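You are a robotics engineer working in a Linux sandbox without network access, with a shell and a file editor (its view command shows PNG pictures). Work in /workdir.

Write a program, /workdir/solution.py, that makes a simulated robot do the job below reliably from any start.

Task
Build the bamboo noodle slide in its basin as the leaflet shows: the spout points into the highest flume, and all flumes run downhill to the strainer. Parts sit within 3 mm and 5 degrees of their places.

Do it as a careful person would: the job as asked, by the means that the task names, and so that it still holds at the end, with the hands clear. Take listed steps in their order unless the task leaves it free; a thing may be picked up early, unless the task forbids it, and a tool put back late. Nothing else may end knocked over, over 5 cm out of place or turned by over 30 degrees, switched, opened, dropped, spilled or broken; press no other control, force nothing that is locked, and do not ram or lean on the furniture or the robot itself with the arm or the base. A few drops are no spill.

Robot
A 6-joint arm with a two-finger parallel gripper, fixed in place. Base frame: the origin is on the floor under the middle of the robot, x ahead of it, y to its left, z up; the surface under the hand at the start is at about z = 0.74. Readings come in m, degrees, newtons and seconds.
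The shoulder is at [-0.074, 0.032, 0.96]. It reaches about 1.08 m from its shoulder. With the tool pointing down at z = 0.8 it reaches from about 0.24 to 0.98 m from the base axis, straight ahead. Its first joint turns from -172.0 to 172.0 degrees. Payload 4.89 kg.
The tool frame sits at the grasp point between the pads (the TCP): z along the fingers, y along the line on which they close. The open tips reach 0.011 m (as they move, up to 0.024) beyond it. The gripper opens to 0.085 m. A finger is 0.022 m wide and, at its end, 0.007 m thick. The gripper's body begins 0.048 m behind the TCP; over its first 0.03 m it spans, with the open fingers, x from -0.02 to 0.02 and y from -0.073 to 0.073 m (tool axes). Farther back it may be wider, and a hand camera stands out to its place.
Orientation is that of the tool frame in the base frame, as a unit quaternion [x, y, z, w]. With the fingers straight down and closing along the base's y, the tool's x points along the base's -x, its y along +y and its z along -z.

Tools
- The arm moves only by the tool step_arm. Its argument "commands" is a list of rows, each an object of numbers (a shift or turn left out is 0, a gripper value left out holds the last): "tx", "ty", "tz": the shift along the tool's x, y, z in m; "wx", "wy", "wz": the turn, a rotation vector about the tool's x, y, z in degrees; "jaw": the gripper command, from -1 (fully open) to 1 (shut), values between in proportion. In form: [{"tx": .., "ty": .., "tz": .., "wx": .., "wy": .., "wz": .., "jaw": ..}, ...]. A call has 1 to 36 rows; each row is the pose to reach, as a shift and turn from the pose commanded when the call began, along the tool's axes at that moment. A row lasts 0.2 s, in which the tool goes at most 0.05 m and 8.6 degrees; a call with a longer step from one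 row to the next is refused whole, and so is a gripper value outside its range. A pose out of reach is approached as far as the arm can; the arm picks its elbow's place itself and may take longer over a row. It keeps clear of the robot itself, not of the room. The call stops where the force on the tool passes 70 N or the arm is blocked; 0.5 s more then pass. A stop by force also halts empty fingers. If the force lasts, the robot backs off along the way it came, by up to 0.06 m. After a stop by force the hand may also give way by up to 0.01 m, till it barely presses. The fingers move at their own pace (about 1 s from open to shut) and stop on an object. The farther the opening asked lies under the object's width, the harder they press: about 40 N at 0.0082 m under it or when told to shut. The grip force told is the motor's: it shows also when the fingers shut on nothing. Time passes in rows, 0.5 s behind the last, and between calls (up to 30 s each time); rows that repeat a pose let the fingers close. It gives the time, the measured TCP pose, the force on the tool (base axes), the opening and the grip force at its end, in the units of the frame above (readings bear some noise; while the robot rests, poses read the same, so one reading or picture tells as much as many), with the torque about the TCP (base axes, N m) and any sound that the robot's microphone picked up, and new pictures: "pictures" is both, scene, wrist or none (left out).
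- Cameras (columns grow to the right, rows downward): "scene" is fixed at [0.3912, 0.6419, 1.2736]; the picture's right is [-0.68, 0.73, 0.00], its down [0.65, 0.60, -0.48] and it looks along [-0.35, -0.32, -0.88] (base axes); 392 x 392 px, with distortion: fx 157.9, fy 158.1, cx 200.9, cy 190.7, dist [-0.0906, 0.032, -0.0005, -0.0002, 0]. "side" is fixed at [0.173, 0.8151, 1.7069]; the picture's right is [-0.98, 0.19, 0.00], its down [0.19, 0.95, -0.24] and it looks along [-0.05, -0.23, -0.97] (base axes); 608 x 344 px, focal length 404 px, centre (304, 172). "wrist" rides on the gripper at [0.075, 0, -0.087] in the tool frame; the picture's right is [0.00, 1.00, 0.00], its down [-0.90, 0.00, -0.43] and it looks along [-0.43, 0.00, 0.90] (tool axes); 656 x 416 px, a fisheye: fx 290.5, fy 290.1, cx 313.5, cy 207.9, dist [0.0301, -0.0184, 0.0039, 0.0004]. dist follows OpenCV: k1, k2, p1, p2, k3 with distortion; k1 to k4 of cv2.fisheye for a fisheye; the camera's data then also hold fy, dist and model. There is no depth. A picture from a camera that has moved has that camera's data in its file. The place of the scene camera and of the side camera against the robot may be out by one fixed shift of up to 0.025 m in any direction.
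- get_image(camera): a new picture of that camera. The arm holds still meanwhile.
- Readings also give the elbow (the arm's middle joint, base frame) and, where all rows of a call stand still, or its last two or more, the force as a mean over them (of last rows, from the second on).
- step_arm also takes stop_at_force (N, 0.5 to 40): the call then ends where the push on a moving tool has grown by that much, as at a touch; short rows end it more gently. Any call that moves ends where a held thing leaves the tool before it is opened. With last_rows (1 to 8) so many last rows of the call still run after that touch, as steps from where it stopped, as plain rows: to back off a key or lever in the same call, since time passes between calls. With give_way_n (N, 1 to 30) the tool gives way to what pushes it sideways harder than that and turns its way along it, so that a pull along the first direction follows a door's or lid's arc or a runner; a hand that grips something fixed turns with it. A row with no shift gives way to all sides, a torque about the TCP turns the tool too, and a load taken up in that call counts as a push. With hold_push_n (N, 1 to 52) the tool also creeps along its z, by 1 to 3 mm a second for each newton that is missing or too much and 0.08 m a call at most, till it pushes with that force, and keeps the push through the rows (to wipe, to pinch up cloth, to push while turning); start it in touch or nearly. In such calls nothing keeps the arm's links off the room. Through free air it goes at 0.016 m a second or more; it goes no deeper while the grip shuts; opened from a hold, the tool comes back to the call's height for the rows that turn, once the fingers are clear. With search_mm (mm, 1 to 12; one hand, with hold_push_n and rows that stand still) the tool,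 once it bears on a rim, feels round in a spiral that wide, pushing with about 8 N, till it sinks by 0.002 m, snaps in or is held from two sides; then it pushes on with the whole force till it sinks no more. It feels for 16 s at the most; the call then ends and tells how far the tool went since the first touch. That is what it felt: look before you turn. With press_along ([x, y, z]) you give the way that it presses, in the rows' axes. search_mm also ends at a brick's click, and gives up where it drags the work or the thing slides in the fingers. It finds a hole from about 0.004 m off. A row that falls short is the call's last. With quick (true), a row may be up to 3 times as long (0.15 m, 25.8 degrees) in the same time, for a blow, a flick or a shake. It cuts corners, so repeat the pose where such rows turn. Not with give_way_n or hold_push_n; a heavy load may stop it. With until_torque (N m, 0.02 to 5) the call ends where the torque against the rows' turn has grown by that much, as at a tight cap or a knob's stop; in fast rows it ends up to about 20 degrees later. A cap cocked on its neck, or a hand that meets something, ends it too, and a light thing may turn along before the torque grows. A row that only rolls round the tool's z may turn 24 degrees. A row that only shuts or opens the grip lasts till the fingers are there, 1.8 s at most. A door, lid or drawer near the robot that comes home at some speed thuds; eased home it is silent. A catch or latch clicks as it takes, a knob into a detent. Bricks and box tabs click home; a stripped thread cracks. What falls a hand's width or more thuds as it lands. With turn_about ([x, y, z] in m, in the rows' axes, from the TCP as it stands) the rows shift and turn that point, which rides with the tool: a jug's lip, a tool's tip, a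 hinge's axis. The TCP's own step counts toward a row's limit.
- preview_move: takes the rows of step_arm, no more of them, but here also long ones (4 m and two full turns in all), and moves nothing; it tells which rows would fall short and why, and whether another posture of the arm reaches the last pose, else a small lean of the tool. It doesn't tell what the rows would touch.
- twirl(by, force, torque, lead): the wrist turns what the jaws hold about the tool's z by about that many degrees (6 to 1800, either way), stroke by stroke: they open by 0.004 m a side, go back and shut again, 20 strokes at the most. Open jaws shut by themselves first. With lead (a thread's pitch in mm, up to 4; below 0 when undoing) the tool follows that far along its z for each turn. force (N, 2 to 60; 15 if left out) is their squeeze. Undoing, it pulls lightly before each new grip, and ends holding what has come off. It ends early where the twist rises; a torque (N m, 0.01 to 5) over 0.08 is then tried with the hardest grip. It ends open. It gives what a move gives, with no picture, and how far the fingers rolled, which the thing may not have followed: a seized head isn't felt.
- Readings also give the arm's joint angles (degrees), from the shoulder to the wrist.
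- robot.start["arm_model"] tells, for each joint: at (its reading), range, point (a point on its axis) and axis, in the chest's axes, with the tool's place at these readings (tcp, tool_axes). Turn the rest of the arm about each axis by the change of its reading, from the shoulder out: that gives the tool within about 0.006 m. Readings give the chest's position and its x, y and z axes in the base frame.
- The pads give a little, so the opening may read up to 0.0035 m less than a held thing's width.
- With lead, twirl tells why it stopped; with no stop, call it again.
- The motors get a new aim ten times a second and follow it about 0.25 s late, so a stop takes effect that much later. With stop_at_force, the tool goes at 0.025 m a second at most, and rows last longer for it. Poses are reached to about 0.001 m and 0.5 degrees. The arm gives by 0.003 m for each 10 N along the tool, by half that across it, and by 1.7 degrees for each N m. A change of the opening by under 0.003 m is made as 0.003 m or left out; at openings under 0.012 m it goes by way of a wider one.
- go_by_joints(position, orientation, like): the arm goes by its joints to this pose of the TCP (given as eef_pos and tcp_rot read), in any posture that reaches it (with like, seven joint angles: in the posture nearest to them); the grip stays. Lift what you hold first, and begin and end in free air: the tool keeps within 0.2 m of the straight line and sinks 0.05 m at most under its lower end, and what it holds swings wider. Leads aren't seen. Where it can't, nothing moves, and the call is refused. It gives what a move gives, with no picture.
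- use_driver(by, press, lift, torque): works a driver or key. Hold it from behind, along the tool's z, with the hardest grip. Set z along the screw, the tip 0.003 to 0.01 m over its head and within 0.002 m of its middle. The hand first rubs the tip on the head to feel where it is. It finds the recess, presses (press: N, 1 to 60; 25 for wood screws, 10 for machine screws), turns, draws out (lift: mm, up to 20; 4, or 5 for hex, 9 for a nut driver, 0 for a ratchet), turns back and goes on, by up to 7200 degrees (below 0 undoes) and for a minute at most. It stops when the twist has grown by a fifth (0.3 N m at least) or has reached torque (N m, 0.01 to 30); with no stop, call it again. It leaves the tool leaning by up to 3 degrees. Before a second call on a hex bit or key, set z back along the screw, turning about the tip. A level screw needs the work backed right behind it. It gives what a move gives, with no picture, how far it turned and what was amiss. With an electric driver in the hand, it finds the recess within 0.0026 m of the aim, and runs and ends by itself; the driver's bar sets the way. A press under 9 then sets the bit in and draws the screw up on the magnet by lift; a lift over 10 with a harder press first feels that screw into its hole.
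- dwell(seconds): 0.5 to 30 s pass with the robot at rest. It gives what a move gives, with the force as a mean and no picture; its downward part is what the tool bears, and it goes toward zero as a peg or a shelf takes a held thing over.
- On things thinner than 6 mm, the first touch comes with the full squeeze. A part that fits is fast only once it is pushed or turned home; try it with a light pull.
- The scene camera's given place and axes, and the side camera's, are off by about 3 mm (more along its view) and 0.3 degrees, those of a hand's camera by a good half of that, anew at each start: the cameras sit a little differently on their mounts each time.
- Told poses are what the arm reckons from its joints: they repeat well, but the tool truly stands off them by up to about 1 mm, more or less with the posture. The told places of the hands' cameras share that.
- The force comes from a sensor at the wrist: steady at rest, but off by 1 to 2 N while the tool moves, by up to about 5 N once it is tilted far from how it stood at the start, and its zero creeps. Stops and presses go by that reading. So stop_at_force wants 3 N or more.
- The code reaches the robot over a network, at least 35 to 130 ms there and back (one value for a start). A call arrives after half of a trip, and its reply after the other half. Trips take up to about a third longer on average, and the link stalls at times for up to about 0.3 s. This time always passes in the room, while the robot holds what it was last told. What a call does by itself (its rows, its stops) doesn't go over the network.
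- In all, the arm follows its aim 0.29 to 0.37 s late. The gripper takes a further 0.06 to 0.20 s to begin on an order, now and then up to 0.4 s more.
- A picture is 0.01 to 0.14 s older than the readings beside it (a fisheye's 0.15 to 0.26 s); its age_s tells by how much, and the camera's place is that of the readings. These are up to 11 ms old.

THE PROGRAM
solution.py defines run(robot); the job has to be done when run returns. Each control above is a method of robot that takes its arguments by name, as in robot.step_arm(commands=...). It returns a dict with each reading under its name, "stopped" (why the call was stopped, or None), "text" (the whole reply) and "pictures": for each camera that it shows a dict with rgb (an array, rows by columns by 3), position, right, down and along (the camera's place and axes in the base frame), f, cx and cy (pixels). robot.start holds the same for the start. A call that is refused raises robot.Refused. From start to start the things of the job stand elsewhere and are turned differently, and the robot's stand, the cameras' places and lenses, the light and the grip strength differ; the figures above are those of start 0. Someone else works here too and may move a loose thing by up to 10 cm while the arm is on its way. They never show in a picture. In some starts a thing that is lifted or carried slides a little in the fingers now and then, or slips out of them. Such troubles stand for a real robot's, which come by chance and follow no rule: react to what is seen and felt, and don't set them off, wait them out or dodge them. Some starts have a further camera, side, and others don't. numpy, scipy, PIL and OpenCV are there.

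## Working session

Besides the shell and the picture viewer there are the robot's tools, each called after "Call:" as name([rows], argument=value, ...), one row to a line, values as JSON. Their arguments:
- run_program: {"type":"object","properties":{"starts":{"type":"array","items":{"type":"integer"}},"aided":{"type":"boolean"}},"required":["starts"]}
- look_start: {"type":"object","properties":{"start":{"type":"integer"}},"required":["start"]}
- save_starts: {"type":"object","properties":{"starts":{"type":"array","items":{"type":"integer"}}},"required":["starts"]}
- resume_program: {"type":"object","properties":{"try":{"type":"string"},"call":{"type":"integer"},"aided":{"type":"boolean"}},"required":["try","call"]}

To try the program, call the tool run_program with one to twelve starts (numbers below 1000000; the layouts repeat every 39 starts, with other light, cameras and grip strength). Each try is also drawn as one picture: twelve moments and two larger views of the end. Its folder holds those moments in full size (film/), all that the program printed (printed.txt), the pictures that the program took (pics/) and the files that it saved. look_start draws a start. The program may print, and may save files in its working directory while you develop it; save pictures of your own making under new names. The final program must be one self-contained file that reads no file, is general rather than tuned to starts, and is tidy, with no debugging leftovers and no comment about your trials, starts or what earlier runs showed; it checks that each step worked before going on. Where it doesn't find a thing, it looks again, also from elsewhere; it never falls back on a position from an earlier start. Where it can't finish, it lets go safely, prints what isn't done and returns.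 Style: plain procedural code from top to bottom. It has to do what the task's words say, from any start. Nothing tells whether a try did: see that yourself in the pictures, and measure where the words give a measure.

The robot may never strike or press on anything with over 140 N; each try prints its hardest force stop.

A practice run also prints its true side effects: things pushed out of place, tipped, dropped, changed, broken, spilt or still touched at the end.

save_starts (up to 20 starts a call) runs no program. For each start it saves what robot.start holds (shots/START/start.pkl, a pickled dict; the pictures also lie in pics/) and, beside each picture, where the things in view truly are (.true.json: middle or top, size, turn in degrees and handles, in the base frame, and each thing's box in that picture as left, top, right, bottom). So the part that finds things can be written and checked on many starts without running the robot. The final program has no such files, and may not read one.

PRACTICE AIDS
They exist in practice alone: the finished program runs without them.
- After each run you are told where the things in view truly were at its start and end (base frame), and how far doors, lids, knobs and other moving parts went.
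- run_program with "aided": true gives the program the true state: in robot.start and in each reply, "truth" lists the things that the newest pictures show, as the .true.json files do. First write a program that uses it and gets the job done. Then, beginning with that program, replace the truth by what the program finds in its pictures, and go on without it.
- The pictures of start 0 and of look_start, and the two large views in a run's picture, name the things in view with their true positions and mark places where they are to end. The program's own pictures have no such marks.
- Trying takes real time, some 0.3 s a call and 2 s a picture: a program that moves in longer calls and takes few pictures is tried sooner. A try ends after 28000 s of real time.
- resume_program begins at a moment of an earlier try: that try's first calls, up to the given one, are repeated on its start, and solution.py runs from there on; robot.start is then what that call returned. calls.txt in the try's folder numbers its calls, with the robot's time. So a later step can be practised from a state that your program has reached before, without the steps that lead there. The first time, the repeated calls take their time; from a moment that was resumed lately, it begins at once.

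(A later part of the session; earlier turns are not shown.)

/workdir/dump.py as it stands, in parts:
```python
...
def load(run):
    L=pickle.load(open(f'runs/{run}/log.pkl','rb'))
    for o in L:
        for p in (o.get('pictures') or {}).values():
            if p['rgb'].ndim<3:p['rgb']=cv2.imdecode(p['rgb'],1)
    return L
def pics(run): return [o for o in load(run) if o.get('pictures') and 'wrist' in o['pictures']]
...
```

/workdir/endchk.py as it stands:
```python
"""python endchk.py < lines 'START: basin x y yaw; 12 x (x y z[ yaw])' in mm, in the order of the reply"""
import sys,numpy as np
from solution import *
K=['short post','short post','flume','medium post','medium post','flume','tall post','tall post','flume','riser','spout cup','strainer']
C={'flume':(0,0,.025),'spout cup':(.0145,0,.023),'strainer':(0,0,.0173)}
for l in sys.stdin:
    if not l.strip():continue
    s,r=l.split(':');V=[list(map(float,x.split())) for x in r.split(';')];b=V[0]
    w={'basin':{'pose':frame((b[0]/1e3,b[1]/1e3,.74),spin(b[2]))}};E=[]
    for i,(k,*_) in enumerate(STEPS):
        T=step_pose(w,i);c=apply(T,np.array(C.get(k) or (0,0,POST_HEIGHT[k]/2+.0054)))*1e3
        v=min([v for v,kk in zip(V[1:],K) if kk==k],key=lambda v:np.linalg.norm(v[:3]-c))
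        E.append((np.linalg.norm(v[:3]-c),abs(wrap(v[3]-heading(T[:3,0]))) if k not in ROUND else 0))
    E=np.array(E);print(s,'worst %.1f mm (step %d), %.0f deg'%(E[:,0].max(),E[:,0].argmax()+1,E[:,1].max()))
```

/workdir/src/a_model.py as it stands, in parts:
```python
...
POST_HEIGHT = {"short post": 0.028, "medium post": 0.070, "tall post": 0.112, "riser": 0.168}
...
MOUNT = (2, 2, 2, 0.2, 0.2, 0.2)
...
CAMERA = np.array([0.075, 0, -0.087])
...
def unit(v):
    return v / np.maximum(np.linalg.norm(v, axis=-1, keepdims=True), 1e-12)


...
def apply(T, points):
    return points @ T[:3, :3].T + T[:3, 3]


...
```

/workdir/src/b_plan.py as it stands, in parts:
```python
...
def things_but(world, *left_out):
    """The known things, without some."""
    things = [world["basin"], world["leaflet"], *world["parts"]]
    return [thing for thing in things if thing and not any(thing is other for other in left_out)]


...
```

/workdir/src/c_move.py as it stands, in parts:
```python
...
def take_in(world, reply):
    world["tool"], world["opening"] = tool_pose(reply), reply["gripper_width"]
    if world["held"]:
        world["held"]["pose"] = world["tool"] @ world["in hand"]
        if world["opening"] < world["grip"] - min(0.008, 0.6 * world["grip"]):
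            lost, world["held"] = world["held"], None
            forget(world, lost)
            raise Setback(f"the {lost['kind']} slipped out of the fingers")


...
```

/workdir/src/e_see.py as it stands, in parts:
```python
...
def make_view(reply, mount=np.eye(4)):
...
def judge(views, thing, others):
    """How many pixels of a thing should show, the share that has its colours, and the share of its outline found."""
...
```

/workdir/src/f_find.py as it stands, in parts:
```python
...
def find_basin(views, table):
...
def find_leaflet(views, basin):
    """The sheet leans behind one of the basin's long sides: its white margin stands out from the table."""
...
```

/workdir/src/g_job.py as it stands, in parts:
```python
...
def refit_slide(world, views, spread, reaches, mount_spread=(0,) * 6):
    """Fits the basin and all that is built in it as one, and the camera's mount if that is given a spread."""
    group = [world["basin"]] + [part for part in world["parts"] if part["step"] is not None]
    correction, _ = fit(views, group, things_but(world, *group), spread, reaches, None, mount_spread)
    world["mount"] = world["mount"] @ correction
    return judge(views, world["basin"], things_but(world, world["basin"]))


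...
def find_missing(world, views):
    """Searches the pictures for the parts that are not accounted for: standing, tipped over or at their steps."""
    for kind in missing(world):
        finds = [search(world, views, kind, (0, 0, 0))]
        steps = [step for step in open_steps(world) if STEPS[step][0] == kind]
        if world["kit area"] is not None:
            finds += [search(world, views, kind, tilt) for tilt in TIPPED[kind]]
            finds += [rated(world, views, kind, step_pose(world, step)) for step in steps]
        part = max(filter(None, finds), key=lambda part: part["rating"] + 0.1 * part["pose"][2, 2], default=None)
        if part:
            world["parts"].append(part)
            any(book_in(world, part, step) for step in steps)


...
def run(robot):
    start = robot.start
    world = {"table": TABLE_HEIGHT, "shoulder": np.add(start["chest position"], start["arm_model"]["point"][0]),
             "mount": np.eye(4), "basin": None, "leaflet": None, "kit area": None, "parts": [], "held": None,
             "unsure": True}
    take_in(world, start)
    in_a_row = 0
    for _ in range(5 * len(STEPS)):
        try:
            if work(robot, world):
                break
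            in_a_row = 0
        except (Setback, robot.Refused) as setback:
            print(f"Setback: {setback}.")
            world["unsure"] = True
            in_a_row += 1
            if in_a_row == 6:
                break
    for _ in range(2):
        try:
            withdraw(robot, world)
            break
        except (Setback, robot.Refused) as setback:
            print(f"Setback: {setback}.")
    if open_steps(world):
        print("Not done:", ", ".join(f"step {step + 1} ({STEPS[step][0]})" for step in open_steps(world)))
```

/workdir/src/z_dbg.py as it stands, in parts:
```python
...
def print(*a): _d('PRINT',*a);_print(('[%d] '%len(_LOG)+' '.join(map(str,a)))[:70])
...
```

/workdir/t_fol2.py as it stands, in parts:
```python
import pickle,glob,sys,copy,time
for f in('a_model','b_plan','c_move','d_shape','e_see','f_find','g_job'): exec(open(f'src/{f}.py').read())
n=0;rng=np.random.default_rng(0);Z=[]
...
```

Call:
run_program(starts=[1001,1002,1003,1004,1005,1006,1007,1008,1009,1010,1011,1012])

```text
start 1001: the program ran to its end; ended at 653 s after 336 calls; force stops 0; side effects: none; picture: runs/027_start1001/film.png
truly, at the start (base frame, m): somen slide basin middle [0.483, 0.299, 0.75], turned -135.0 degrees; short bamboo post middle [0.214, 0.275, 0.759], turned -155.0 degrees; short bamboo post middle [0.32, 0.158, 0.759], turned -123.0 degrees; bamboo flume middle [0.345, 0.432, 0.765], turned -137.0 degrees; medium bamboo post middle [0.263, 0.308, 0.78], turned -155.0 degrees; medium bamboo post middle [0.135, 0.212, 0.78], turned 155.0 degrees; bamboo flume middle [0.637, 0.404, 0.765], turned -41.0 degrees; tall bamboo post middle [0.349, 0.108, 0.801], turned -124.0 degrees; tall bamboo post middle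 [0.221, 0.21, 0.801], turned -122.0 degrees; bamboo flume middle [0.741, 0.414, 0.765], turned -55.0 degrees; bamboo riser middle [0.405, 0.091, 0.829], turned -136.0 degrees; spout cup middle [0.449, 0.523, 0.763], turned 76.0 degrees; noodle strainer middle [0.537, 0.608, 0.757], turned -56.0 degrees
truly, at the end (base frame, m): somen slide basin middle [0.483, 0.299, 0.75], turned -135.0 degrees; short bamboo post middle [0.379, 0.293, 0.767], turned -112.0 degrees; short bamboo post middle [0.436, 0.35, 0.767], turned -151.0 degrees; bamboo flume middle [0.43, 0.228, 0.843], turned 135.0 degrees; medium bamboo post middle [0.402, 0.256, 0.788], turned -155.0 degrees; medium bamboo post middle [0.458, 0.199, 0.788], turned 126.0 degrees; bamboo flume middle [0.407, 0.321, 0.801], turned 45.0 degrees; tall bamboo post middle [0.493, 0.223, 0.809], turned -94.0 degrees; tall bamboo post middle [0.55, 0.28, 0.809], turned -121.0 degrees; bamboo flume middle [0.522, 0.251, 0.885], turned -136.0 degrees; bamboo riser middle [0.594, 0.322, 0.837], turned -119.0 degrees; spout cup middle [0.583, 0.312, 0.939], turned -135.0 degrees; noodle strainer middle [0.481, 0.385, 0.765], turned -74.0 degrees; slide leaflet middle [0.65, 0.124, 0.873], turned -134.0 degrees
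Setback: the strainer is gone from its place.

start 1002: the program ran to its end; ended at 570 s after 299 calls; force stops 0; side effects: none; picture: runs/027_start1002/film.png
truly, at the start (base frame, m): somen slide basin middle [0.182, 0.652, 0.75], turned -91.0 degrees; short bamboo post middle [0.245, 0.411, 0.759], turned -126.0 degrees; short bamboo post middle [0.003, 0.417, 0.759], turned -38.0 degrees; bamboo flume middle [0.002, 0.626, 0.765], turned 73.0 degrees; medium bamboo post middle [0.153, 0.378, 0.78], turned 152.0 degrees; medium bamboo post middle [0.288, 0.472, 0.78], turned 21.0 degrees; bamboo flume middle [0.153, 0.851, 0.765], turned -6.0 degrees; tall bamboo post middle [0.172, 0.484, 0.801], turned -86.0 degrees; tall bamboo post middle [0.053, 0.386, 0.801], turned -100.0 degrees; bamboo flume middle [0.221, 0.937, 0.765], turned -5.0 degrees; bamboo riser middle [0.333, 0.406, 0.829], turned -77.0 degrees; spout cup middle [0.006, 0.788, 0.763], turned -154.0 degrees; noodle strainer middle [0.003, 0.877, 0.757], turned -92.0 degrees
truly, at the end (base frame, m): somen slide basin middle [0.182, 0.652, 0.75], turned -91.0 degrees; short bamboo post middle [0.113, 0.575, 0.767], turned -95.0 degrees; short bamboo post middle [0.113, 0.655, 0.767], turned -40.0 degrees; bamboo flume middle [0.113, 0.615, 0.801], turned 89.0 degrees; medium bamboo post middle [0.235, 0.564, 0.788], turned 153.0 degrees; medium bamboo post middle [0.154, 0.565, 0.788], turned 36.0 degrees; bamboo flume middle [0.195, 0.564, 0.843], turned 179.0 degrees; tall bamboo post middle [0.244, 0.605, 0.809], turned -99.0 degrees; tall bamboo post middle [0.245, 0.685, 0.809], turned -112.0 degrees; bamboo flume middle [0.243, 0.645, 0.885], turned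 -91.0 degrees; bamboo riser middle [0.245, 0.747, 0.837], turned -49.0 degrees; spout cup middle [0.245, 0.732, 0.939], turned -91.0 degrees; noodle strainer middle [0.12, 0.712, 0.765], turned -105.0 degrees; slide leaflet middle [0.426, 0.663, 0.873], turned -90.0 degrees

start 1003: the program ran to its end; ended at 583 s after 304 calls; force stops 0; side effects: none; picture: runs/027_start1003/film.png
truly, at the start (base frame, m): somen slide basin middle [0.334, 0.561, 0.75], turned -90.0 degrees; short bamboo post middle [0.416, 0.338, 0.759], turned 21.0 degrees; short bamboo post middle [0.29, 0.319, 0.759], turned -64.0 degrees; bamboo flume middle [0.153, 0.554, 0.765], turned -84.0 degrees; medium bamboo post middle [0.154, 0.367, 0.78], turned -153.0 degrees; medium bamboo post middle [0.426, 0.395, 0.78], turned 45.0 degrees; bamboo flume middle [0.335, 0.746, 0.765], turned 4.0 degrees; tall bamboo post middle [0.264, 0.393, 0.801], turned -51.0 degrees; tall bamboo post middle [0.36, 0.317, 0.801], turned -89.0 degrees; bamboo flume middle [0.418, 0.824, 0.765], turned -7.0 degrees; bamboo riser middle [0.405, 0.285, 0.829], turned -87.0 degrees; spout cup middle [0.14, 0.706, 0.763], turned 66.0 degrees; noodle strainer middle [0.196, 0.807, 0.757], turned -22.0 degrees
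truly, at the end (base frame, m): somen slide basin middle [0.334, 0.561, 0.75], turned -90.0 degrees; short bamboo post middle [0.266, 0.563, 0.767], turned -144.0 degrees; short bamboo post middle [0.266, 0.483, 0.767], turned -79.0 degrees; bamboo flume middle [0.347, 0.472, 0.843], turned 180.0 degrees; medium bamboo post middle [0.388, 0.473, 0.788], turned -167.0 degrees; medium bamboo post middle [0.308, 0.473, 0.788], turned 59.0 degrees; bamboo flume middle [0.265, 0.523, 0.801], turned 90.0 degrees; tall bamboo post middle [0.396, 0.514, 0.809], turned -68.0 degrees; tall bamboo post middle [0.396, 0.594, 0.809], turned -74.0 degrees; bamboo flume middle [0.395, 0.554, 0.885], turned -90.0 degrees; bamboo riser middle [0.397, 0.656, 0.837], turned -59.0 degrees; spout cup middle [0.396, 0.641, 0.939], turned -90.0 degrees; noodle strainer middle [0.272, 0.621, 0.765], turned -39.0 degrees; slide leaflet middle [0.584, 0.552, 0.873], turned -91.0 degrees

start 1004: the program ran to its end; ended at 590 s after 327 calls; force stops 0; side effects: none; picture: runs/027_start1004/film.png
truly, at the start (base frame, m): somen slide basin middle [0.484, 0.319, 0.75], turned -139.0 degrees; short bamboo post middle [0.268, 0.248, 0.759], turned -73.0 degrees; short bamboo post middle [0.216, 0.146, 0.759], turned 174.0 degrees; bamboo flume middle [0.364, 0.421, 0.765], turned -133.0 degrees; medium bamboo post middle [0.376, 0.124, 0.78], turned -175.0 degrees; medium bamboo post middle [0.251, 0.305, 0.78], turned 122.0 degrees; bamboo flume middle [0.597, 0.459, 0.765], turned -43.0 degrees; tall bamboo post middle [0.339, 0.161, 0.801], turned -169.0 degrees; tall bamboo post middle [0.223, 0.213, 0.801], turned -101.0 degrees; bamboo flume middle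 [0.661, 0.505, 0.765], turned -45.0 degrees; bamboo riser middle [0.332, 0.07, 0.829], turned -133.0 degrees; spout cup middle [0.458, 0.531, 0.763], turned -147.0 degrees; noodle strainer middle [0.523, 0.598, 0.757], turned -143.0 degrees
truly, at the end (base frame, m): somen slide basin middle [0.484, 0.319, 0.75], turned -139.0 degrees; short bamboo post middle [0.38, 0.32, 0.767], turned -55.0 degrees; short bamboo post middle [0.441, 0.372, 0.767], turned 122.0 degrees; bamboo flume middle [0.425, 0.251, 0.843], turned 130.0 degrees; medium bamboo post middle [0.452, 0.221, 0.788], turned -167.0 degrees; medium bamboo post middle [0.4, 0.281, 0.788], turned 118.0 degrees; bamboo flume middle [0.41, 0.346, 0.801], turned 41.0 degrees; tall bamboo post middle [0.489, 0.242, 0.809], turned -174.0 degrees; tall bamboo post middle [0.55, 0.294, 0.809], turned -102.0 degrees; bamboo flume middle [0.519, 0.268, 0.885], turned -139.0 degrees; bamboo riser middle [0.596, 0.334, 0.837], turned -110.0 degrees; spout cup middle [0.584, 0.324, 0.939], turned -139.0 degrees; noodle strainer middle [0.488, 0.405, 0.765], turned -160.0 degrees; slide leaflet middle [0.62, 0.115, 0.873], turned -133.0 degrees

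start 1005: the program ran to its end; ended at 569 s after 302 calls; force stops 0; side effects: none; picture: runs/027_start1005/film.png
truly, at the start (base frame, m): somen slide basin middle [0.289, 0.557, 0.75], turned -87.0 degrees; short bamboo post middle [0.185, 0.29, 0.759], turned -39.0 degrees; short bamboo post middle [0.292, 0.296, 0.759], turned 177.0 degrees; bamboo flume middle [0.114, 0.568, 0.765], turned 105.0 degrees; medium bamboo post middle [0.099, 0.284, 0.78], turned -78.0 degrees; medium bamboo post middle [0.398, 0.297, 0.78], turned 109.0 degrees; bamboo flume middle [0.309, 0.748, 0.765], turned -4.0 degrees; tall bamboo post middle [0.242, 0.346, 0.801], turned -117.0 degrees; tall bamboo post middle [0.164, 0.355, 0.801], turned -99.0 degrees; bamboo flume middle [0.307, 0.816, 0.765], turned -2.0 degrees; bamboo riser middle [0.337, 0.388, 0.829], turned -87.0 degrees; spout cup middle [0.07, 0.701, 0.763], turned -56.0 degrees; noodle strainer middle [0.167, 0.772, 0.757], turned -82.0 degrees
truly, at the end (base frame, m): somen slide basin middle [0.289, 0.558, 0.75], turned -87.0 degrees; short bamboo post middle [0.22, 0.557, 0.767], turned -8.0 degrees; short bamboo post middle [0.224, 0.477, 0.767], turned -166.0 degrees; bamboo flume middle [0.222, 0.517, 0.801], turned 93.0 degrees; medium bamboo post middle [0.346, 0.473, 0.788], turned -90.0 degrees; medium bamboo post middle [0.266, 0.469, 0.788], turned 157.0 degrees; bamboo flume middle [0.307, 0.47, 0.843], turned -177.0 degrees; tall bamboo post middle [0.349, 0.594, 0.809], turned -100.0 degrees; tall bamboo post middle [0.352, 0.514, 0.809], turned -108.0 degrees; bamboo flume middle [0.351, 0.555, 0.885], turned -87.0 degrees; bamboo riser middle [0.346,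 0.656, 0.837], turned -67.0 degrees; spout cup middle [0.347, 0.641, 0.939], turned -87.0 degrees; noodle strainer middle [0.224, 0.615, 0.765], turned -95.0 degrees; slide leaflet middle [0.536, 0.529, 0.873], turned -90.0 degrees

start 1006: the program ran to its end; ended at 573 s after 298 calls; force stops 0; side effects: none; picture: runs/027_start1006/film.png
truly, at the start (base frame, m): somen slide basin middle [0.489, 0.286, 0.75], turned -133.0 degrees; short bamboo post middle [0.406, 0.061, 0.759], turned -111.0 degrees; short bamboo post middle [0.24, 0.306, 0.759], turned 7.0 degrees; bamboo flume middle [0.359, 0.432, 0.765], turned -125.0 degrees; medium bamboo post middle [0.232, 0.247, 0.78], turned 132.0 degrees; medium bamboo post middle [0.282, 0.211, 0.78], turned 76.0 degrees; bamboo flume middle [0.65, 0.394, 0.765], turned -38.0 degrees; tall bamboo post middle [0.388, 0.152, 0.801], turned -135.0 degrees; tall bamboo post middle [0.323, 0.131, 0.801], turned -149.0 degrees; bamboo flume middle [0.694, 0.457, 0.765], turned -41.0 degrees; bamboo riser middle [0.44, -0.007, 0.829], turned -144.0 degrees; spout cup middle [0.478, 0.508, 0.763], turned -100.0 degrees; noodle strainer middle [0.567, 0.544, 0.757], turned 40.0 degrees; slide leaflet middle [0.686, 0.14, 0.873], turned -134.0 degrees
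truly, at the end (base frame, m): somen slide basin middle [0.489, 0.286, 0.75], turned -133.0 degrees; short bamboo post middle [0.441, 0.334, 0.767], turned -124.0 degrees; short bamboo post middle [0.386, 0.276, 0.767], turned -4.0 degrees; bamboo flume middle [0.439, 0.213, 0.843], turned 137.0 degrees; medium bamboo post middle [0.468, 0.185, 0.788], turned 102.0 degrees; medium bamboo post middle [0.41, 0.239, 0.788], turned 79.0 degrees; bamboo flume middle [0.413, 0.306, 0.801], turned 47.0 degrees; tall bamboo post middle [0.503, 0.21, 0.809], turned -133.0 degrees; tall bamboo post middle [0.558, 0.269, 0.809], turned -133.0 degrees; bamboo flume middle [0.53, 0.239, 0.885], turned -133.0 degrees; bamboo riser middle [0.599, 0.313, 0.837], turned -112.0 degrees; spout cup middle [0.59, 0.302, 0.939], turned -133.0 degrees; noodle strainer middle [0.484, 0.371, 0.765], turned 28.0 degrees; slide leaflet middle [0.686, 0.14, 0.873], turned -134.0 degrees

start 1007: the program ran to its end; ended at 592 s after 309 calls; force stops 0; side effects: none; picture: runs/027_start1007/film.png
truly, at the start (base frame, m): somen slide basin middle [0.28, 0.553, 0.75], turned -90.0 degrees; short bamboo post middle [0.395, 0.38, 0.759], turned 73.0 degrees; short bamboo post middle [0.134, 0.273, 0.759], turned -23.0 degrees; bamboo flume middle [0.123, 0.489, 0.765], turned -93.0 degrees; medium bamboo post middle [0.37, 0.327, 0.78], turned -102.0 degrees; medium bamboo post middle [0.125, 0.608, 0.78], turned 100.0 degrees; bamboo flume middle [0.315, 0.741, 0.765], turned -178.0 degrees; tall bamboo post middle [0.285, 0.355, 0.801], turned -94.0 degrees; tall bamboo post middle [0.193, 0.317, 0.801], turned -80.0 degrees; bamboo flume middle [0.284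, 0.814, 0.765], turned 3.0 degrees; bamboo riser middle [0.426, 0.31, 0.829], turned -109.0 degrees; spout cup middle [0.102, 0.675, 0.763], turned 0.0 degrees; noodle strainer middle [0.115, 0.799, 0.757], turned 146.0 degrees; slide leaflet middle [0.528, 0.584, 0.873], turned -90.0 degrees
truly, at the end (base frame, m): somen slide basin middle [0.28, 0.553, 0.75], turned -90.0 degrees; short bamboo post middle [0.212, 0.475, 0.767], turned 104.0 degrees; short bamboo post middle [0.212, 0.555, 0.767], turned -98.0 degrees; bamboo flume middle [0.212, 0.515, 0.801], turned 90.0 degrees; medium bamboo post middle [0.334, 0.465, 0.788], turned -89.0 degrees; medium bamboo post middle [0.253, 0.465, 0.788], turned 113.0 degrees; bamboo flume middle [0.293, 0.465, 0.843], turned 180.0 degrees; tall bamboo post middle [0.341, 0.507, 0.809], turned -108.0 degrees; tall bamboo post middle [0.342, 0.587, 0.809], turned -64.0 degrees; bamboo flume middle [0.342, 0.547, 0.885], turned -90.0 degrees; bamboo riser middle [0.342, 0.648, 0.837], turned -78.0 degrees; spout cup middle [0.342, 0.632, 0.939], turned -90.0 degrees; noodle strainer middle [0.217, 0.612, 0.765], turned 133.0 degrees; slide leaflet middle [0.528, 0.584, 0.873], turned -90.0 degrees

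start 1008: the program ran to its end; ended at 774 s after 418 calls; force stops 0; side effects: somen medium1 on the floor; picture: runs/027_start1008/film.png
truly, at the start (base frame, m): somen slide basin middle [0.196, 0.634, 0.75], turned -94.0 degrees; short bamboo post middle [0.296, 0.424, 0.759], turned 122.0 degrees; short bamboo post middle [0.031, 0.392, 0.759], turned -163.0 degrees; bamboo flume middle [0.024, 0.581, 0.765], turned 103.0 degrees; medium bamboo post middle [0.395, 0.399, 0.78], turned 147.0 degrees; medium bamboo post middle [0.115, 0.373, 0.78], turned 90.0 degrees; bamboo flume middle [0.237, 0.817, 0.765], turned 8.0 degrees; tall bamboo post middle [0.121, 0.426, 0.801], turned -101.0 degrees; tall bamboo post middle [0.065, 0.449, 0.801], turned -70.0 degrees; bamboo flume middle [0.188, 0.92, 0.765], turned 4.0 degrees; bamboo riser middle [0.239, 0.419, 0.829], turned -127.0 degrees; spout cup middle [-0.004, 0.81, 0.763], turned -58.0 degrees; noodle strainer middle [0.008, 0.913, 0.757], turned -105.0 degrees; slide leaflet middle [0.429, 0.655, 0.873], turned -90.0 degrees
truly, at the end (base frame, m): somen slide basin middle [0.196, 0.634, 0.75], turned -94.0 degrees; short bamboo post middle [0.128, 0.64, 0.767], turned 149.0 degrees; short bamboo post middle [0.123, 0.56, 0.767], turned -166.0 degrees; bamboo flume middle [0.124, 0.601, 0.801], turned 87.0 degrees; medium bamboo post middle [0.164, 0.548, 0.788], turned -113.0 degrees; medium bamboo post middle [0.287, 0.06, 0.013], turned 96.0 degrees; bamboo flume middle [0.158, 0.836, 0.765], turned 6.0 degrees; tall bamboo post middle [0.121, 0.426, 0.801], turned -101.0 degrees; tall bamboo post middle [0.065, 0.449, 0.801], turned -70.0 degrees; bamboo flume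 middle [0.188, 0.92, 0.765], turned 4.0 degrees; bamboo riser middle [0.239, 0.419, 0.829], turned -127.0 degrees; spout cup middle [-0.004, 0.81, 0.763], turned -58.0 degrees; noodle strainer middle [0.138, 0.698, 0.765], turned -122.0 degrees; slide leaflet middle [0.429, 0.655, 0.873], turned -90.0 degrees
Setback: the medium post slipped out of the fingers.
Setback: no medium post can be brought to its place.
Setback: no medium post can be brought to its place.
Setback: no medium post can be brought to its place.
Setback: no medium post can be brought to its place.
Setback: no medium post can be brought to its place.
Not done: step 6 (medium post), step 7 (flume), step 8 (tall post), step 9 (tall post), step 10 (flume), step 11 (riser), step 12 (spout cup)

start 1009: the program ran to its end; ended at 672 s after 332 calls; force stops 0; side effects: none; picture: runs/027_start1009/film.png
truly, at the start (base frame, m): somen slide basin middle [0.274, 0.618, 0.75], turned -89.0 degrees; short bamboo post middle [0.083, 0.473, 0.759], turned -10.0 degrees; short bamboo post middle [0.125, 0.373, 0.759], turned 8.0 degrees; bamboo flume middle [0.111, 0.589, 0.765], turned -102.0 degrees; medium bamboo post middle [0.366, 0.402, 0.78], turned -86.0 degrees; medium bamboo post middle [0.201, 0.376, 0.78], turned -90.0 degrees; bamboo flume middle [0.295, 0.79, 0.765], turned 0.0 degrees; tall bamboo post middle [0.298, 0.443, 0.801], turned -92.0 degrees; tall bamboo post middle [0.208, 0.447, 0.801], turned -93.0 degrees; bamboo flume middle [0.224, 0.856, 0.765], turned -6.0 degrees; bamboo riser middle [0.385, 0.344, 0.829], turned -81.0 degrees; spout cup middle [0.093, 0.753, 0.763], turned -96.0 degrees; noodle strainer middle [0.092, 0.85, 0.757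], turned 136.0 degrees
truly, at the end (base frame, m): somen slide basin middle [0.274, 0.618, 0.75], turned -89.0 degrees; short bamboo post middle [0.206, 0.54, 0.767], turned -26.0 degrees; short bamboo post middle [0.206, 0.62, 0.767], turned 40.0 degrees; bamboo flume middle [0.206, 0.58, 0.801], turned 91.0 degrees; medium bamboo post middle [0.329, 0.531, 0.788], turned -84.0 degrees; medium bamboo post middle [0.249, 0.53, 0.788], turned -12.0 degrees; bamboo flume middle [0.288, 0.53, 0.843], turned -179.0 degrees; tall bamboo post middle [0.335, 0.653, 0.809], turned -75.0 degrees; tall bamboo post middle [0.336, 0.573, 0.809], turned -106.0 degrees; bamboo flume middle [0.336, 0.613, 0.885], turned -90.0 degrees; bamboo riser middle [0.335, 0.713, 0.837], turned -52.0 degrees; spout cup middle [0.335, 0.698, 0.939], turned -89.0 degrees; noodle strainer middle [0.211, 0.677, 0.765], turned 122.0 degrees; slide leaflet middle [0.499, 0.634, 0.873], turned -91.0 degrees

start 1010: the program ran to its end; ended at 748 s after 341 calls; force stops 0; side effects: none; picture: runs/027_start1010/film.png
truly, at the start (base frame, m): somen slide basin middle [0.229, 0.604, 0.75], turned -88.0 degrees; short bamboo post middle [0.052, 0.349, 0.759], turned 105.0 degrees; short bamboo post middle [0.317, 0.354, 0.759], turned 24.0 degrees; bamboo flume middle [0.061, 0.56, 0.765], turned -95.0 degrees; medium bamboo post middle [0.257, 0.4, 0.78], turned 90.0 degrees; medium bamboo post middle [0.061, 0.428, 0.78], turned -120.0 degrees; bamboo flume middle [0.228, 0.786, 0.765], turned 5.0 degrees; tall bamboo post middle [0.202, 0.429, 0.801], turned -73.0 degrees; tall bamboo post middle [0.245, 0.355, 0.801], turned -76.0 degrees; bamboo flume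 middle [0.218, 0.873, 0.765], turned -1.0 degrees; bamboo riser middle [0.373, 0.345, 0.829], turned -63.0 degrees; spout cup middle [0.051, 0.769, 0.763], turned 56.0 degrees; noodle strainer middle [0.065, 0.898, 0.757], turned 51.0 degrees
truly, at the end (base frame, m): somen slide basin middle [0.229, 0.604, 0.75], turned -88.0 degrees; short bamboo post middle [0.164, 0.523, 0.767], turned 93.0 degrees; short bamboo post middle [0.161, 0.603, 0.767], turned -19.0 degrees; bamboo flume middle [0.246, 0.517, 0.843], turned -178.0 degrees; medium bamboo post middle [0.287, 0.518, 0.788], turned 94.0 degrees; medium bamboo post middle [0.207, 0.515, 0.788], turned -134.0 degrees; bamboo flume middle [0.162, 0.563, 0.801], turned 92.0 degrees; tall bamboo post middle [0.293, 0.56, 0.809], turned -86.0 degrees; tall bamboo post middle [0.29, 0.64, 0.809], turned -61.0 degrees; bamboo flume middle [0.291, 0.6, 0.885], turned -88.0 degrees; bamboo riser middle [0.287, 0.702, 0.837], turned -24.0 degrees; spout cup middle [0.288, 0.687, 0.939], turned -88.0 degrees; noodle strainer middle [0.164, 0.66, 0.765], turned 37.0 degrees; slide leaflet middle [0.483, 0.593, 0.873], turned -91.0 degrees
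Setback: the strainer is gone from its place.

start 1011: the program ran to its end; ended at 640 s after 323 calls; force stops 0; side effects: none; picture: runs/027_start1011/film.png
truly, at the start (base frame, m): somen slide basin middle [0.227, 0.562, 0.75], turned -86.0 degrees; short bamboo post middle [0.064, 0.346, 0.759], turned 136.0 degrees; short bamboo post middle [0.008, 0.363, 0.759], turned -140.0 degrees; bamboo flume middle [0.05, 0.582, 0.765], turned -77.0 degrees; medium bamboo post middle [0.066, 0.446, 0.78], turned 97.0 degrees; medium bamboo post middle [0.163, 0.351, 0.78], turned -172.0 degrees; bamboo flume middle [0.221, 0.742, 0.765], turned -2.0 degrees; tall bamboo post middle [0.216, 0.35, 0.801], turned -80.0 degrees; tall bamboo post middle [0.284, 0.295, 0.801], turned -123.0 degrees; bamboo flume middle [0.258, 0.813, 0.765], turned -8.0 degrees; bamboo riser middle [0.388, 0.282, 0.829], turned -127.0 degrees; spout cup middle [0.051, 0.741, 0.763], turned 128.0 degrees; noodle strainer middle [0.117, 0.833, 0.757], turned -111.0 degrees
truly, at the end (base frame, m): somen slide basin middle [0.227, 0.562, 0.75], turned -86.0 degrees; short bamboo post middle [0.164, 0.48, 0.767], turned 124.0 degrees; short bamboo post middle [0.158, 0.56, 0.767], turned -136.0 degrees; bamboo flume middle [0.245, 0.475, 0.843], turned -176.0 degrees; medium bamboo post middle [0.206, 0.472, 0.788], turned 86.0 degrees; medium bamboo post middle [0.286, 0.478, 0.788], turned -168.0 degrees; bamboo flume middle [0.161, 0.52, 0.801], turned 94.0 degrees; tall bamboo post middle [0.292, 0.52, 0.809], turned -90.0 degrees; tall bamboo post middle [0.284, 0.295, 0.801], turned -123.0 degrees; bamboo flume middle [0.258, 0.813, 0.765], turned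 -8.0 degrees; bamboo riser middle [0.388, 0.282, 0.829], turned -127.0 degrees; spout cup middle [0.051, 0.741, 0.763], turned 128.0 degrees; noodle strainer middle [0.16, 0.617, 0.765], turned -122.0 degrees; slide leaflet middle [0.472, 0.545, 0.873], turned -94.0 degrees
Setback: the riser is gone from its place.
Setback: the fingers did not get round the tall post.
Setback: the fingers did not get round the tall post.
Setback: the fingers did not get round the tall post.
Setback: the fingers did not get round the tall post.
Setback: the fingers did not get round the tall post.
Not done: step 9 (tall post), step 10 (flume), step 11 (riser), step 12 (spout cup)

start 1012: the program ran to its end; ended at 575 s after 301 calls; force stops 0; side effects: none; picture: runs/027_start1012/film.png
truly, at the start (base frame, m): somen slide basin middle [0.247, 0.562, 0.75], turned -92.0 degrees; short bamboo post middle [0.068, 0.363, 0.759], turned -108.0 degrees; short bamboo post middle [0.379, 0.313, 0.759], turned -9.0 degrees; bamboo flume middle [0.061, 0.5, 0.765], turned -70.0 degrees; medium bamboo post middle [0.122, 0.374, 0.78], turned -126.0 degrees; medium bamboo post middle [0.348, 0.363, 0.78], turned -148.0 degrees; bamboo flume middle [0.245, 0.739, 0.765], turned -3.0 degrees; tall bamboo post middle [0.206, 0.359, 0.801], turned -104.0 degrees; tall bamboo post middle [0.254, 0.372, 0.801], turned -104.0 degrees; bamboo flume middle [0.258, 0.816, 0.765], turned -8.0 degrees; bamboo riser middle [0.285, 0.319, 0.829], turned -99.0 degrees; spout cup middle [0.066, 0.644, 0.763], turned -61.0 degrees; noodle strainer middle [0.126, 0.856, 0.757], turned -54.0 degrees; slide leaflet middle [0.485, 0.579, 0.873], turned -90.0 degrees
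truly, at the end (base frame, m): somen slide basin middle [0.247, 0.562, 0.75], turned -92.0 degrees; short bamboo post middle [0.176, 0.487, 0.767], turned -108.0 degrees; short bamboo post middle [0.179, 0.566, 0.767], turned -40.0 degrees; bamboo flume middle [0.257, 0.474, 0.843], turned 178.0 degrees; medium bamboo post middle [0.217, 0.475, 0.788], turned -114.0 degrees; medium bamboo post middle [0.297, 0.472, 0.788], turned -136.0 degrees; bamboo flume middle [0.177, 0.527, 0.801], turned 88.0 degrees; tall bamboo post middle [0.307, 0.513, 0.809], turned 179.0 degrees; tall bamboo post middle [0.31, 0.594, 0.809], turned -93.0 degrees; bamboo flume middle [0.308, 0.553, 0.885], turned -93.0 degrees; bamboo riser middle [0.312, 0.655, 0.837], turned -87.0 degrees; spout cup middle [0.311, 0.64, 0.939], turned -93.0 degrees; noodle strainer middle [0.186, 0.623, 0.765], turned -57.0 degrees; slide leaflet middle [0.485, 0.579, 0.873], turned -90.0 degrees
```

```bash
cd /workdir && python endchk.py <<'E'
1001: 483 299 -135;379 293 767;436 350 767;430 228 843 135;402 256 788;458 199 788;407 321 801 45;493 223 809;550 280 809;522 251 885 -136;594 322 837;583 312 939 -135;481 385 765
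1002: 182 652 -91;113 575 767;113 655 767;113 615 801 89;235 564 788;154 565 788;195 564 843 179;244 605 809;245 685 809;243 645 885 -91;245 747 837;245 732 939 -91;120 712 765
1003: 334 561 -90;266 563 767;266 483 767;347 472 843 180;388 473 788;308 473 788;265 523 801 90;396 514 809;396 594 809;395 554 885 -90;397 656 837;396 641 939 -90;272 621 765
1004: 484 319 -139;380 320 767;441 372 767;425 251 843 130;452 221 788;400 281 788;410 346 801 41;489 242 809;550 294 809;519 268 885 -139;596 334 837;584 324 939 -139;488 405 765
1005: 289 558 -87;220 557 767;224 477 767;222 517 801 93;346 473 788;266 469 788;307 470 843 -177;349 594 809;352 514 809;351 555 885 -87;346 656 837;347 641 939 -87;224 615 765
1006: 489 286 -133;441 334 767;386 276 767;439 213 843 137;468 185 788;410 239 788;413 306 801 47;503 210 809;558 269 809;530 239 885 -133;599 313 837;590 302 939 -133;484 371 765
1007: 280 553 -90;212 475 767;212 555 767;212 515 801 90;334 465 788;253 465 788;293 465 843 180;341 507 809;342 587 809;342 547 885 -90;342 648 837;342 632 939 -90;217 612 765
1009: 274 618 -89;206 540 767;206 620 767;206 580 801 91;329 531 788;249 530 788;288 530 843 -179;335 653 809;336 573 809;336 613 885 -90;335 713 837;335 698 939 -89;211 677 765
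1010: 229 604 -88;164 523 767;161 603 767;246 517 843 -178;287 518 788;207 515 788;162 563 801 92;293 560 809;290 640 809;291 600 885 -88;287 702 837;288 687 939 -88;164 660 765
1012: 247 562 -92;176 487 767;179 566 767;257 474 843 178;217 475 788;297 472 788;177 527 801 88;307 513 809;310 594 809;308 553 885 -93;312 655 837;311 640 939 -93;186 623 765
E
ls runs/027_start1011/pics | tail -48 | tr '\n' ' '; sed -n '195,323p' runs/027_start1011/calls.txt | grep -v preview | awk '{printf "%s:%s ",$1,$2}'
```

```text
1001 worst 1.6 mm (step 3), 1 deg
1002 worst 1.3 mm (step 11), 0 deg
1003 worst 1.4 mm (step 7), 0 deg
1004 worst 1.8 mm (step 7), 1 deg
1005 worst 1.9 mm (step 8), 0 deg
1006 worst 1.5 mm (step 4), 0 deg
1007 worst 1.5 mm (step 12), 0 deg
1009 worst 1.8 mm (step 2), 1 deg
1010 worst 1.3 mm (step 1), 0 deg
1012 worst 1.1 mm (step 1), 1 deg
274_wrist.json 274_wrist.png 277_wrist.json 277_wrist.png 281_wrist.json 281_wrist.png 284_wrist.json 284_wrist.png 287_wrist.json 287_wrist.png 294_wrist.json 294_wrist.png 297_wrist.json 297_wrist.png 300_wrist.json 300_wrist.png 303_wrist.json 303_wrist.png 306_wrist.json 306_wrist.png 311_wrist.json 311_wrist.png 318_wrist.json 318_wrist.png 321_wrist.json 321_wrist.png 324_wrist.json 324_wrist.png 328_wrist.json 328_wrist.png 331_wrist.json 331_wrist.png 334_wrist.json 334_wrist.png 341_wrist.json 341_wrist.png 344_wrist.json 344_wrist.png 347_wrist.json 347_wrist.png 350_wrist.json 350_wrist.png 353_wrist.json 353_wrist.png 358_wrist.json 358_wrist.png 365_wrist.json 365_wrist.png 195:395.4 197:400.2 198:401.6 199:402.5 200:404.2 201:405.1 202:406.6 203:408.9 204:409.9 205:411.5 206:413.3 207:414.2 209:420.5 210:422.6 211:423.6 213:427.3 214:428.2 216:430.6 217:431.5 219:433.6 220:434.5 222:436.8 223:437.8 225:440.1 226:441.0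 228:456.4 229:457.5 230:459.4 231:462.4 232:463.7 234:467.8 235:468.7 237:471.0 238:471.9 240:474.0 241:475.0 243:477.4 244:478.3 246:480.6 247:481.5 249:497.7 250:498.6 251:500.4 252:503.4 253:504.7 255:507.8 256:508.7 258:511.0 259:511.9 261:514.2 262:515.1 264:517.5 265:518.4 267:520.8 268:521.7 270:536.6 271:538.1 272:539.0 273:541.0 274:544.0 275:545.3 277:550.2 278:551.7 279:552.7 281:555.0 282:555.9 284:558.0 285:559.0 287:561.3 288:562.2 290:564.5 291:565.4 293:580.4 294:581.4 295:583.2 296:586.2 297:587.5 299:592.3 300:593.3 302:595.5 303:596.5 305:598.6 306:599.5 308:601.8 309:602.7 311:605.0 312:606.0 314:620.4 315:623.5 316:624.5 317:626.5 318:629.4 319:630.8 321:635.7 322:638.9 323:639.8 
```

View /workdir/runs/027_start1011/film.png

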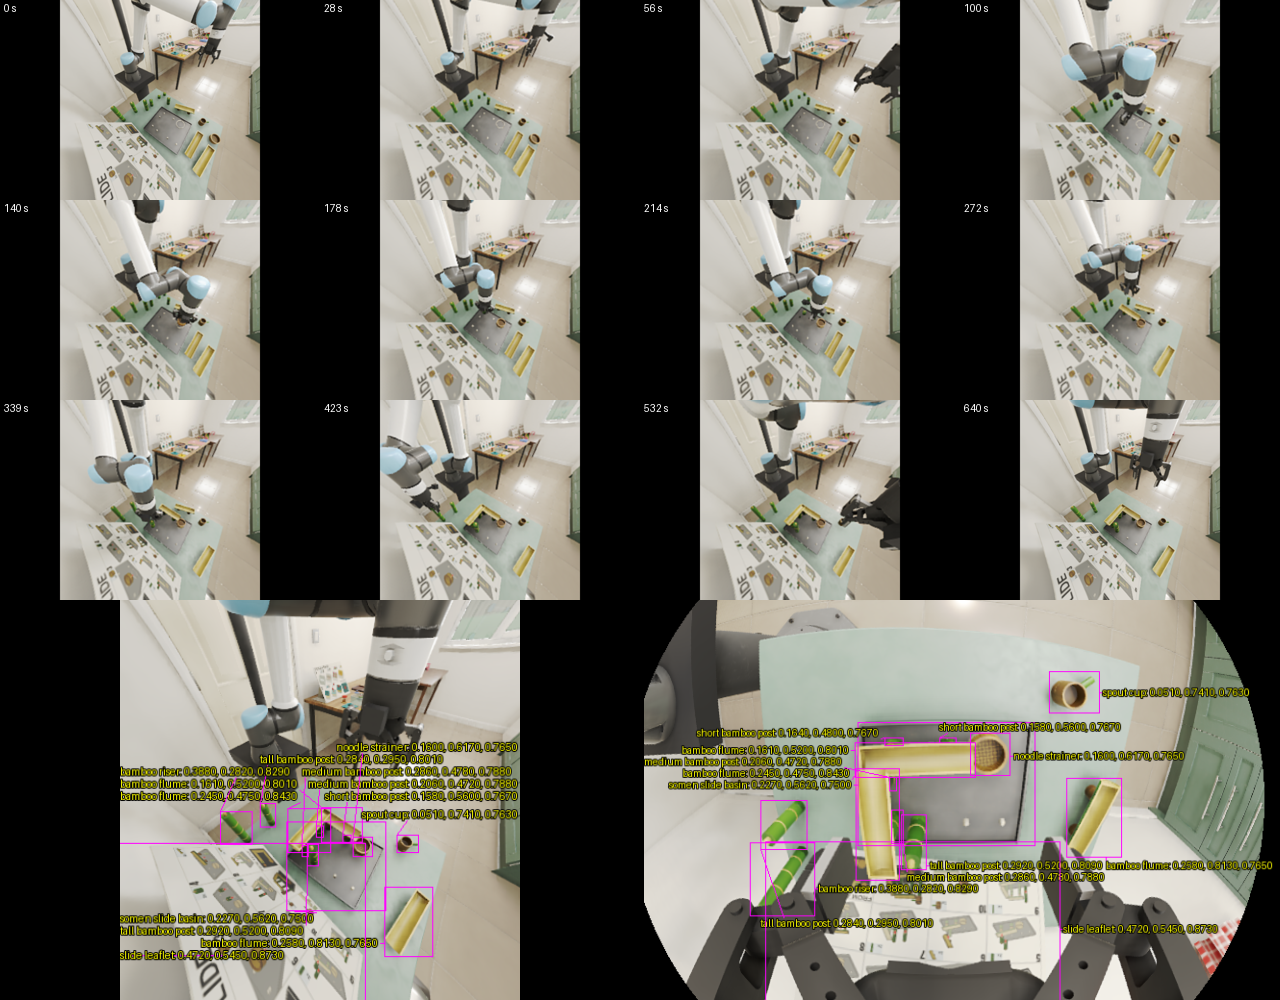

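```bash
cd /workdir && ls runs/027_start1011/pics | grep png | sed 's/_wrist.png//' | tr '\n' ' '; cat runs/027_start1011/pics/311_wrist.json | head -c 700; cat > pics.py <<'E'
"""python pics.py RUN i,j,k cols scale"""
import sys,cv2,numpy as np
from PIL import Image,ImageDraw
ids=sys.argv[2].split(',');c=int(sys.argv[3]);s=float(sys.argv[4]);W,H=int(656*s),int(416*s)
im=Image.new('RGB',(W*c,H*((len(ids)+c-1)//c)))
for n,i in enumerate(ids):
    p=Image.open(f'runs/{sys.argv[1]}/pics/{int(i):03d}_wrist.png').convert('RGB').resize((W,H));ImageDraw.Draw(p).text((3,3),i,fill='red');im.paste(p,(n%c*W,n//c*H))
im.save('v/s.png')
E
```

```text
000_scene.png 000_side.png 000 005 009 014 018 024 027 031 034 038 041 045 049 055 060 064 071 073 076 080 084 087 093 095 099 102 107 110 117 119 123 126 131 134 141 143 147 150 155 158 164 166 169 172 178 181 187 189 192 195 200 203 210 212 215 218 223 226 233 235 238 241 246 249 252 255 258 261 265 271 274 277 281 284 287 294 297 300 303 306 311 318 321 324 328 331 334 341 344 347 350 353 358 365 {"position": [0.4021, 0.2087, 0.9853], "right": [-0.9828, -0.185, 0.004], "down": [-0.1657, 0.8896, 0.4256], "along": [-0.0823, 0.4175, -0.9049], "f": 290.5, "cx": 313.5, "cy": 207.9, "fy": 290.1, "dist": [0.0301, -0.0184, 0.0039, 0.0004], "model": "fisheye", "age_s": 0.212}
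```

```bash
cd /workdir && python pics.py 027_start1011 233,235,238,241,246,249,252,255,265 3 0.66
```

```text
(no output)
```

View /workdir/v/s.png

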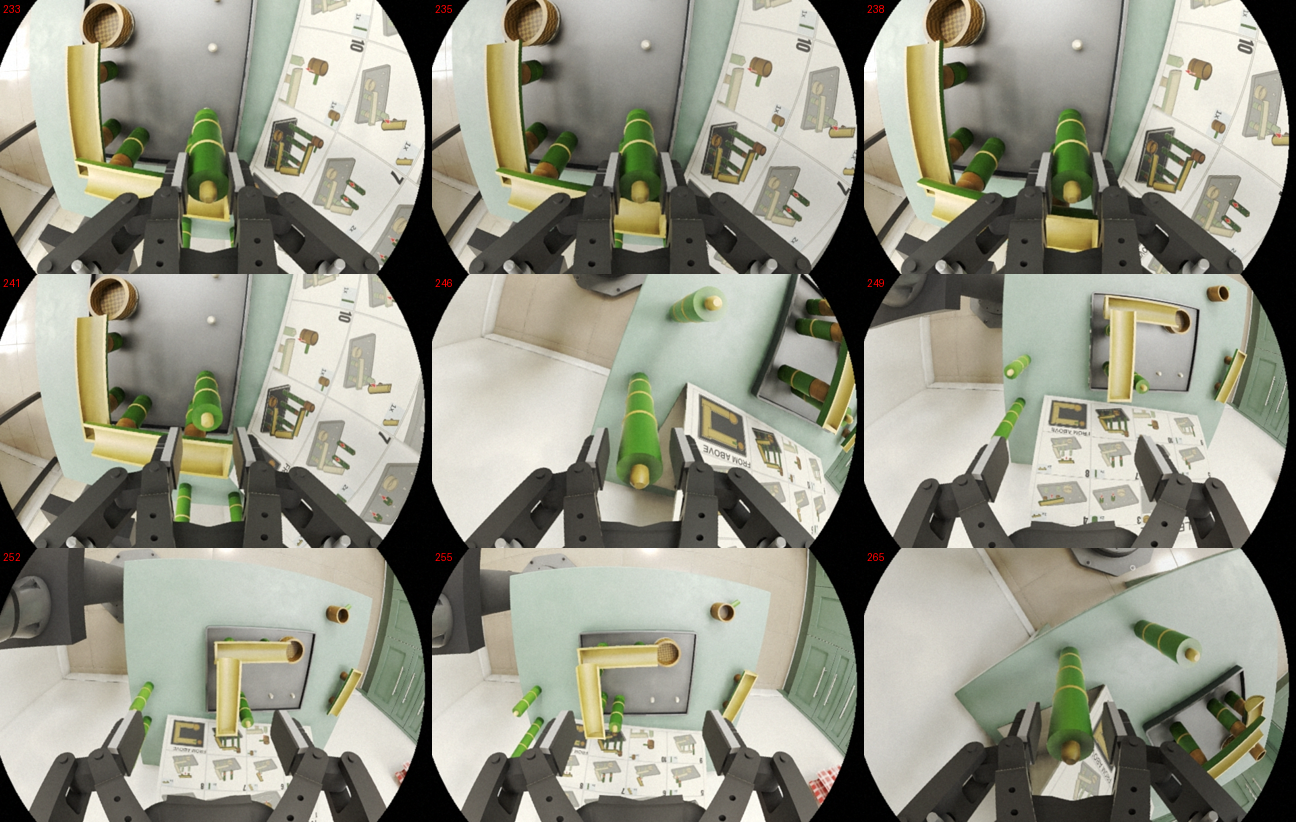

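```bash
cd /workdir && cat > rep.py <<'E'
import json,sys,pickle,glob,copy,time
from PIL import Image
for f in('a_model','b_plan','c_move','d_shape','e_see','f_find','g_job'): exec(open(f'src/{f}.py').read())
def reply(run,i,width=.085):
    p=json.load(open(f'runs/{run}/pics/{i:03d}_wrist.json'));p['rgb']=np.array(Image.open(f'runs/{run}/pics/{i:03d}_wrist.png').convert('RGB'))
    C=np.column_stack([p['right'],p['down'],p['along']]);M=np.column_stack([(0,1,0),unit(np.array((-.903,0,-.43))),unit(np.array((-.43,0,.903)))])
    R=Rotation.from_matrix(C@M.T)
    return {'pictures':{'wrist':p},'eef_pos':np.array(p['position'])-R.apply(CAMERA),'tcp_rot':R.as_quat(),'gripper_width':width}
def fresh():return {"table":.74,"shoulder":np.array([.06,0,.96]),"mount":np.eye(4),"basin":None,"leaflet":None,"kit area":None,"parts":[],"held":None,"unsure":True}
def kinds(w,views,p):
    return {k[:4]:'%5d %.2f %.2f s%5d'%(*j,j[0]*(j[1]-.5)*(1+j[2])) for k in POST_HEIGHT for j in [judge(views,{**p,'kind':k},things_but(w,p))]}
E
cat > t_a.py <<'E'
from rep import *
r='027_start1011';w=fresh()
w['basin']=find_basin([make_view(reply(r,5))],.74) or find_basin([make_view(reply(r,9))],.74)
V=[make_view(reply(r,i)) for i in (9,14)];refit_slide(w,V,(8,8,0,0,0,3),(6,4,3,2),MOUNT);w['leaflet']=find_leaflet(V,w['basin'])
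V=[make_view(reply(r,i),w['mount']) for i in (18,24,27,31,34)];refit_slide(w,V,(3,3,0,0,0,1),(5,3,2))
find_missing(w,V)
for p in w['parts']:
    print(p['kind'],p['pose'][:2,3].round(3),'%.2f'%p['rating'],kinds(w,V,p) if p['kind'] in POST_HEIGHT else '')
E
python t_a.py; python pics.py 027_start1011 5,9,14,18,24,27,31,34,38 3 0.6
```

```text
Traceback (most recent call last):
  File "/workdir/t_a.py", line 4, in <module>
    V=[make_view(reply(r,i)) for i in (9,14)];refit_slide(w,V,(8,8,0,0,0,3),(6,4,3,2),MOUNT);w['leaflet']=find_leaflet(V,w['basin'])
                                              ~~~~~~~~~~~^^^^^^^^^^^^^^^^^^^^^^^^^^^^^^^^^^^
  File "<string>", line 76, in refit_slide
  File "<string>", line 171, in fit
TypeError: 'NoneType' object is not subscriptable
```

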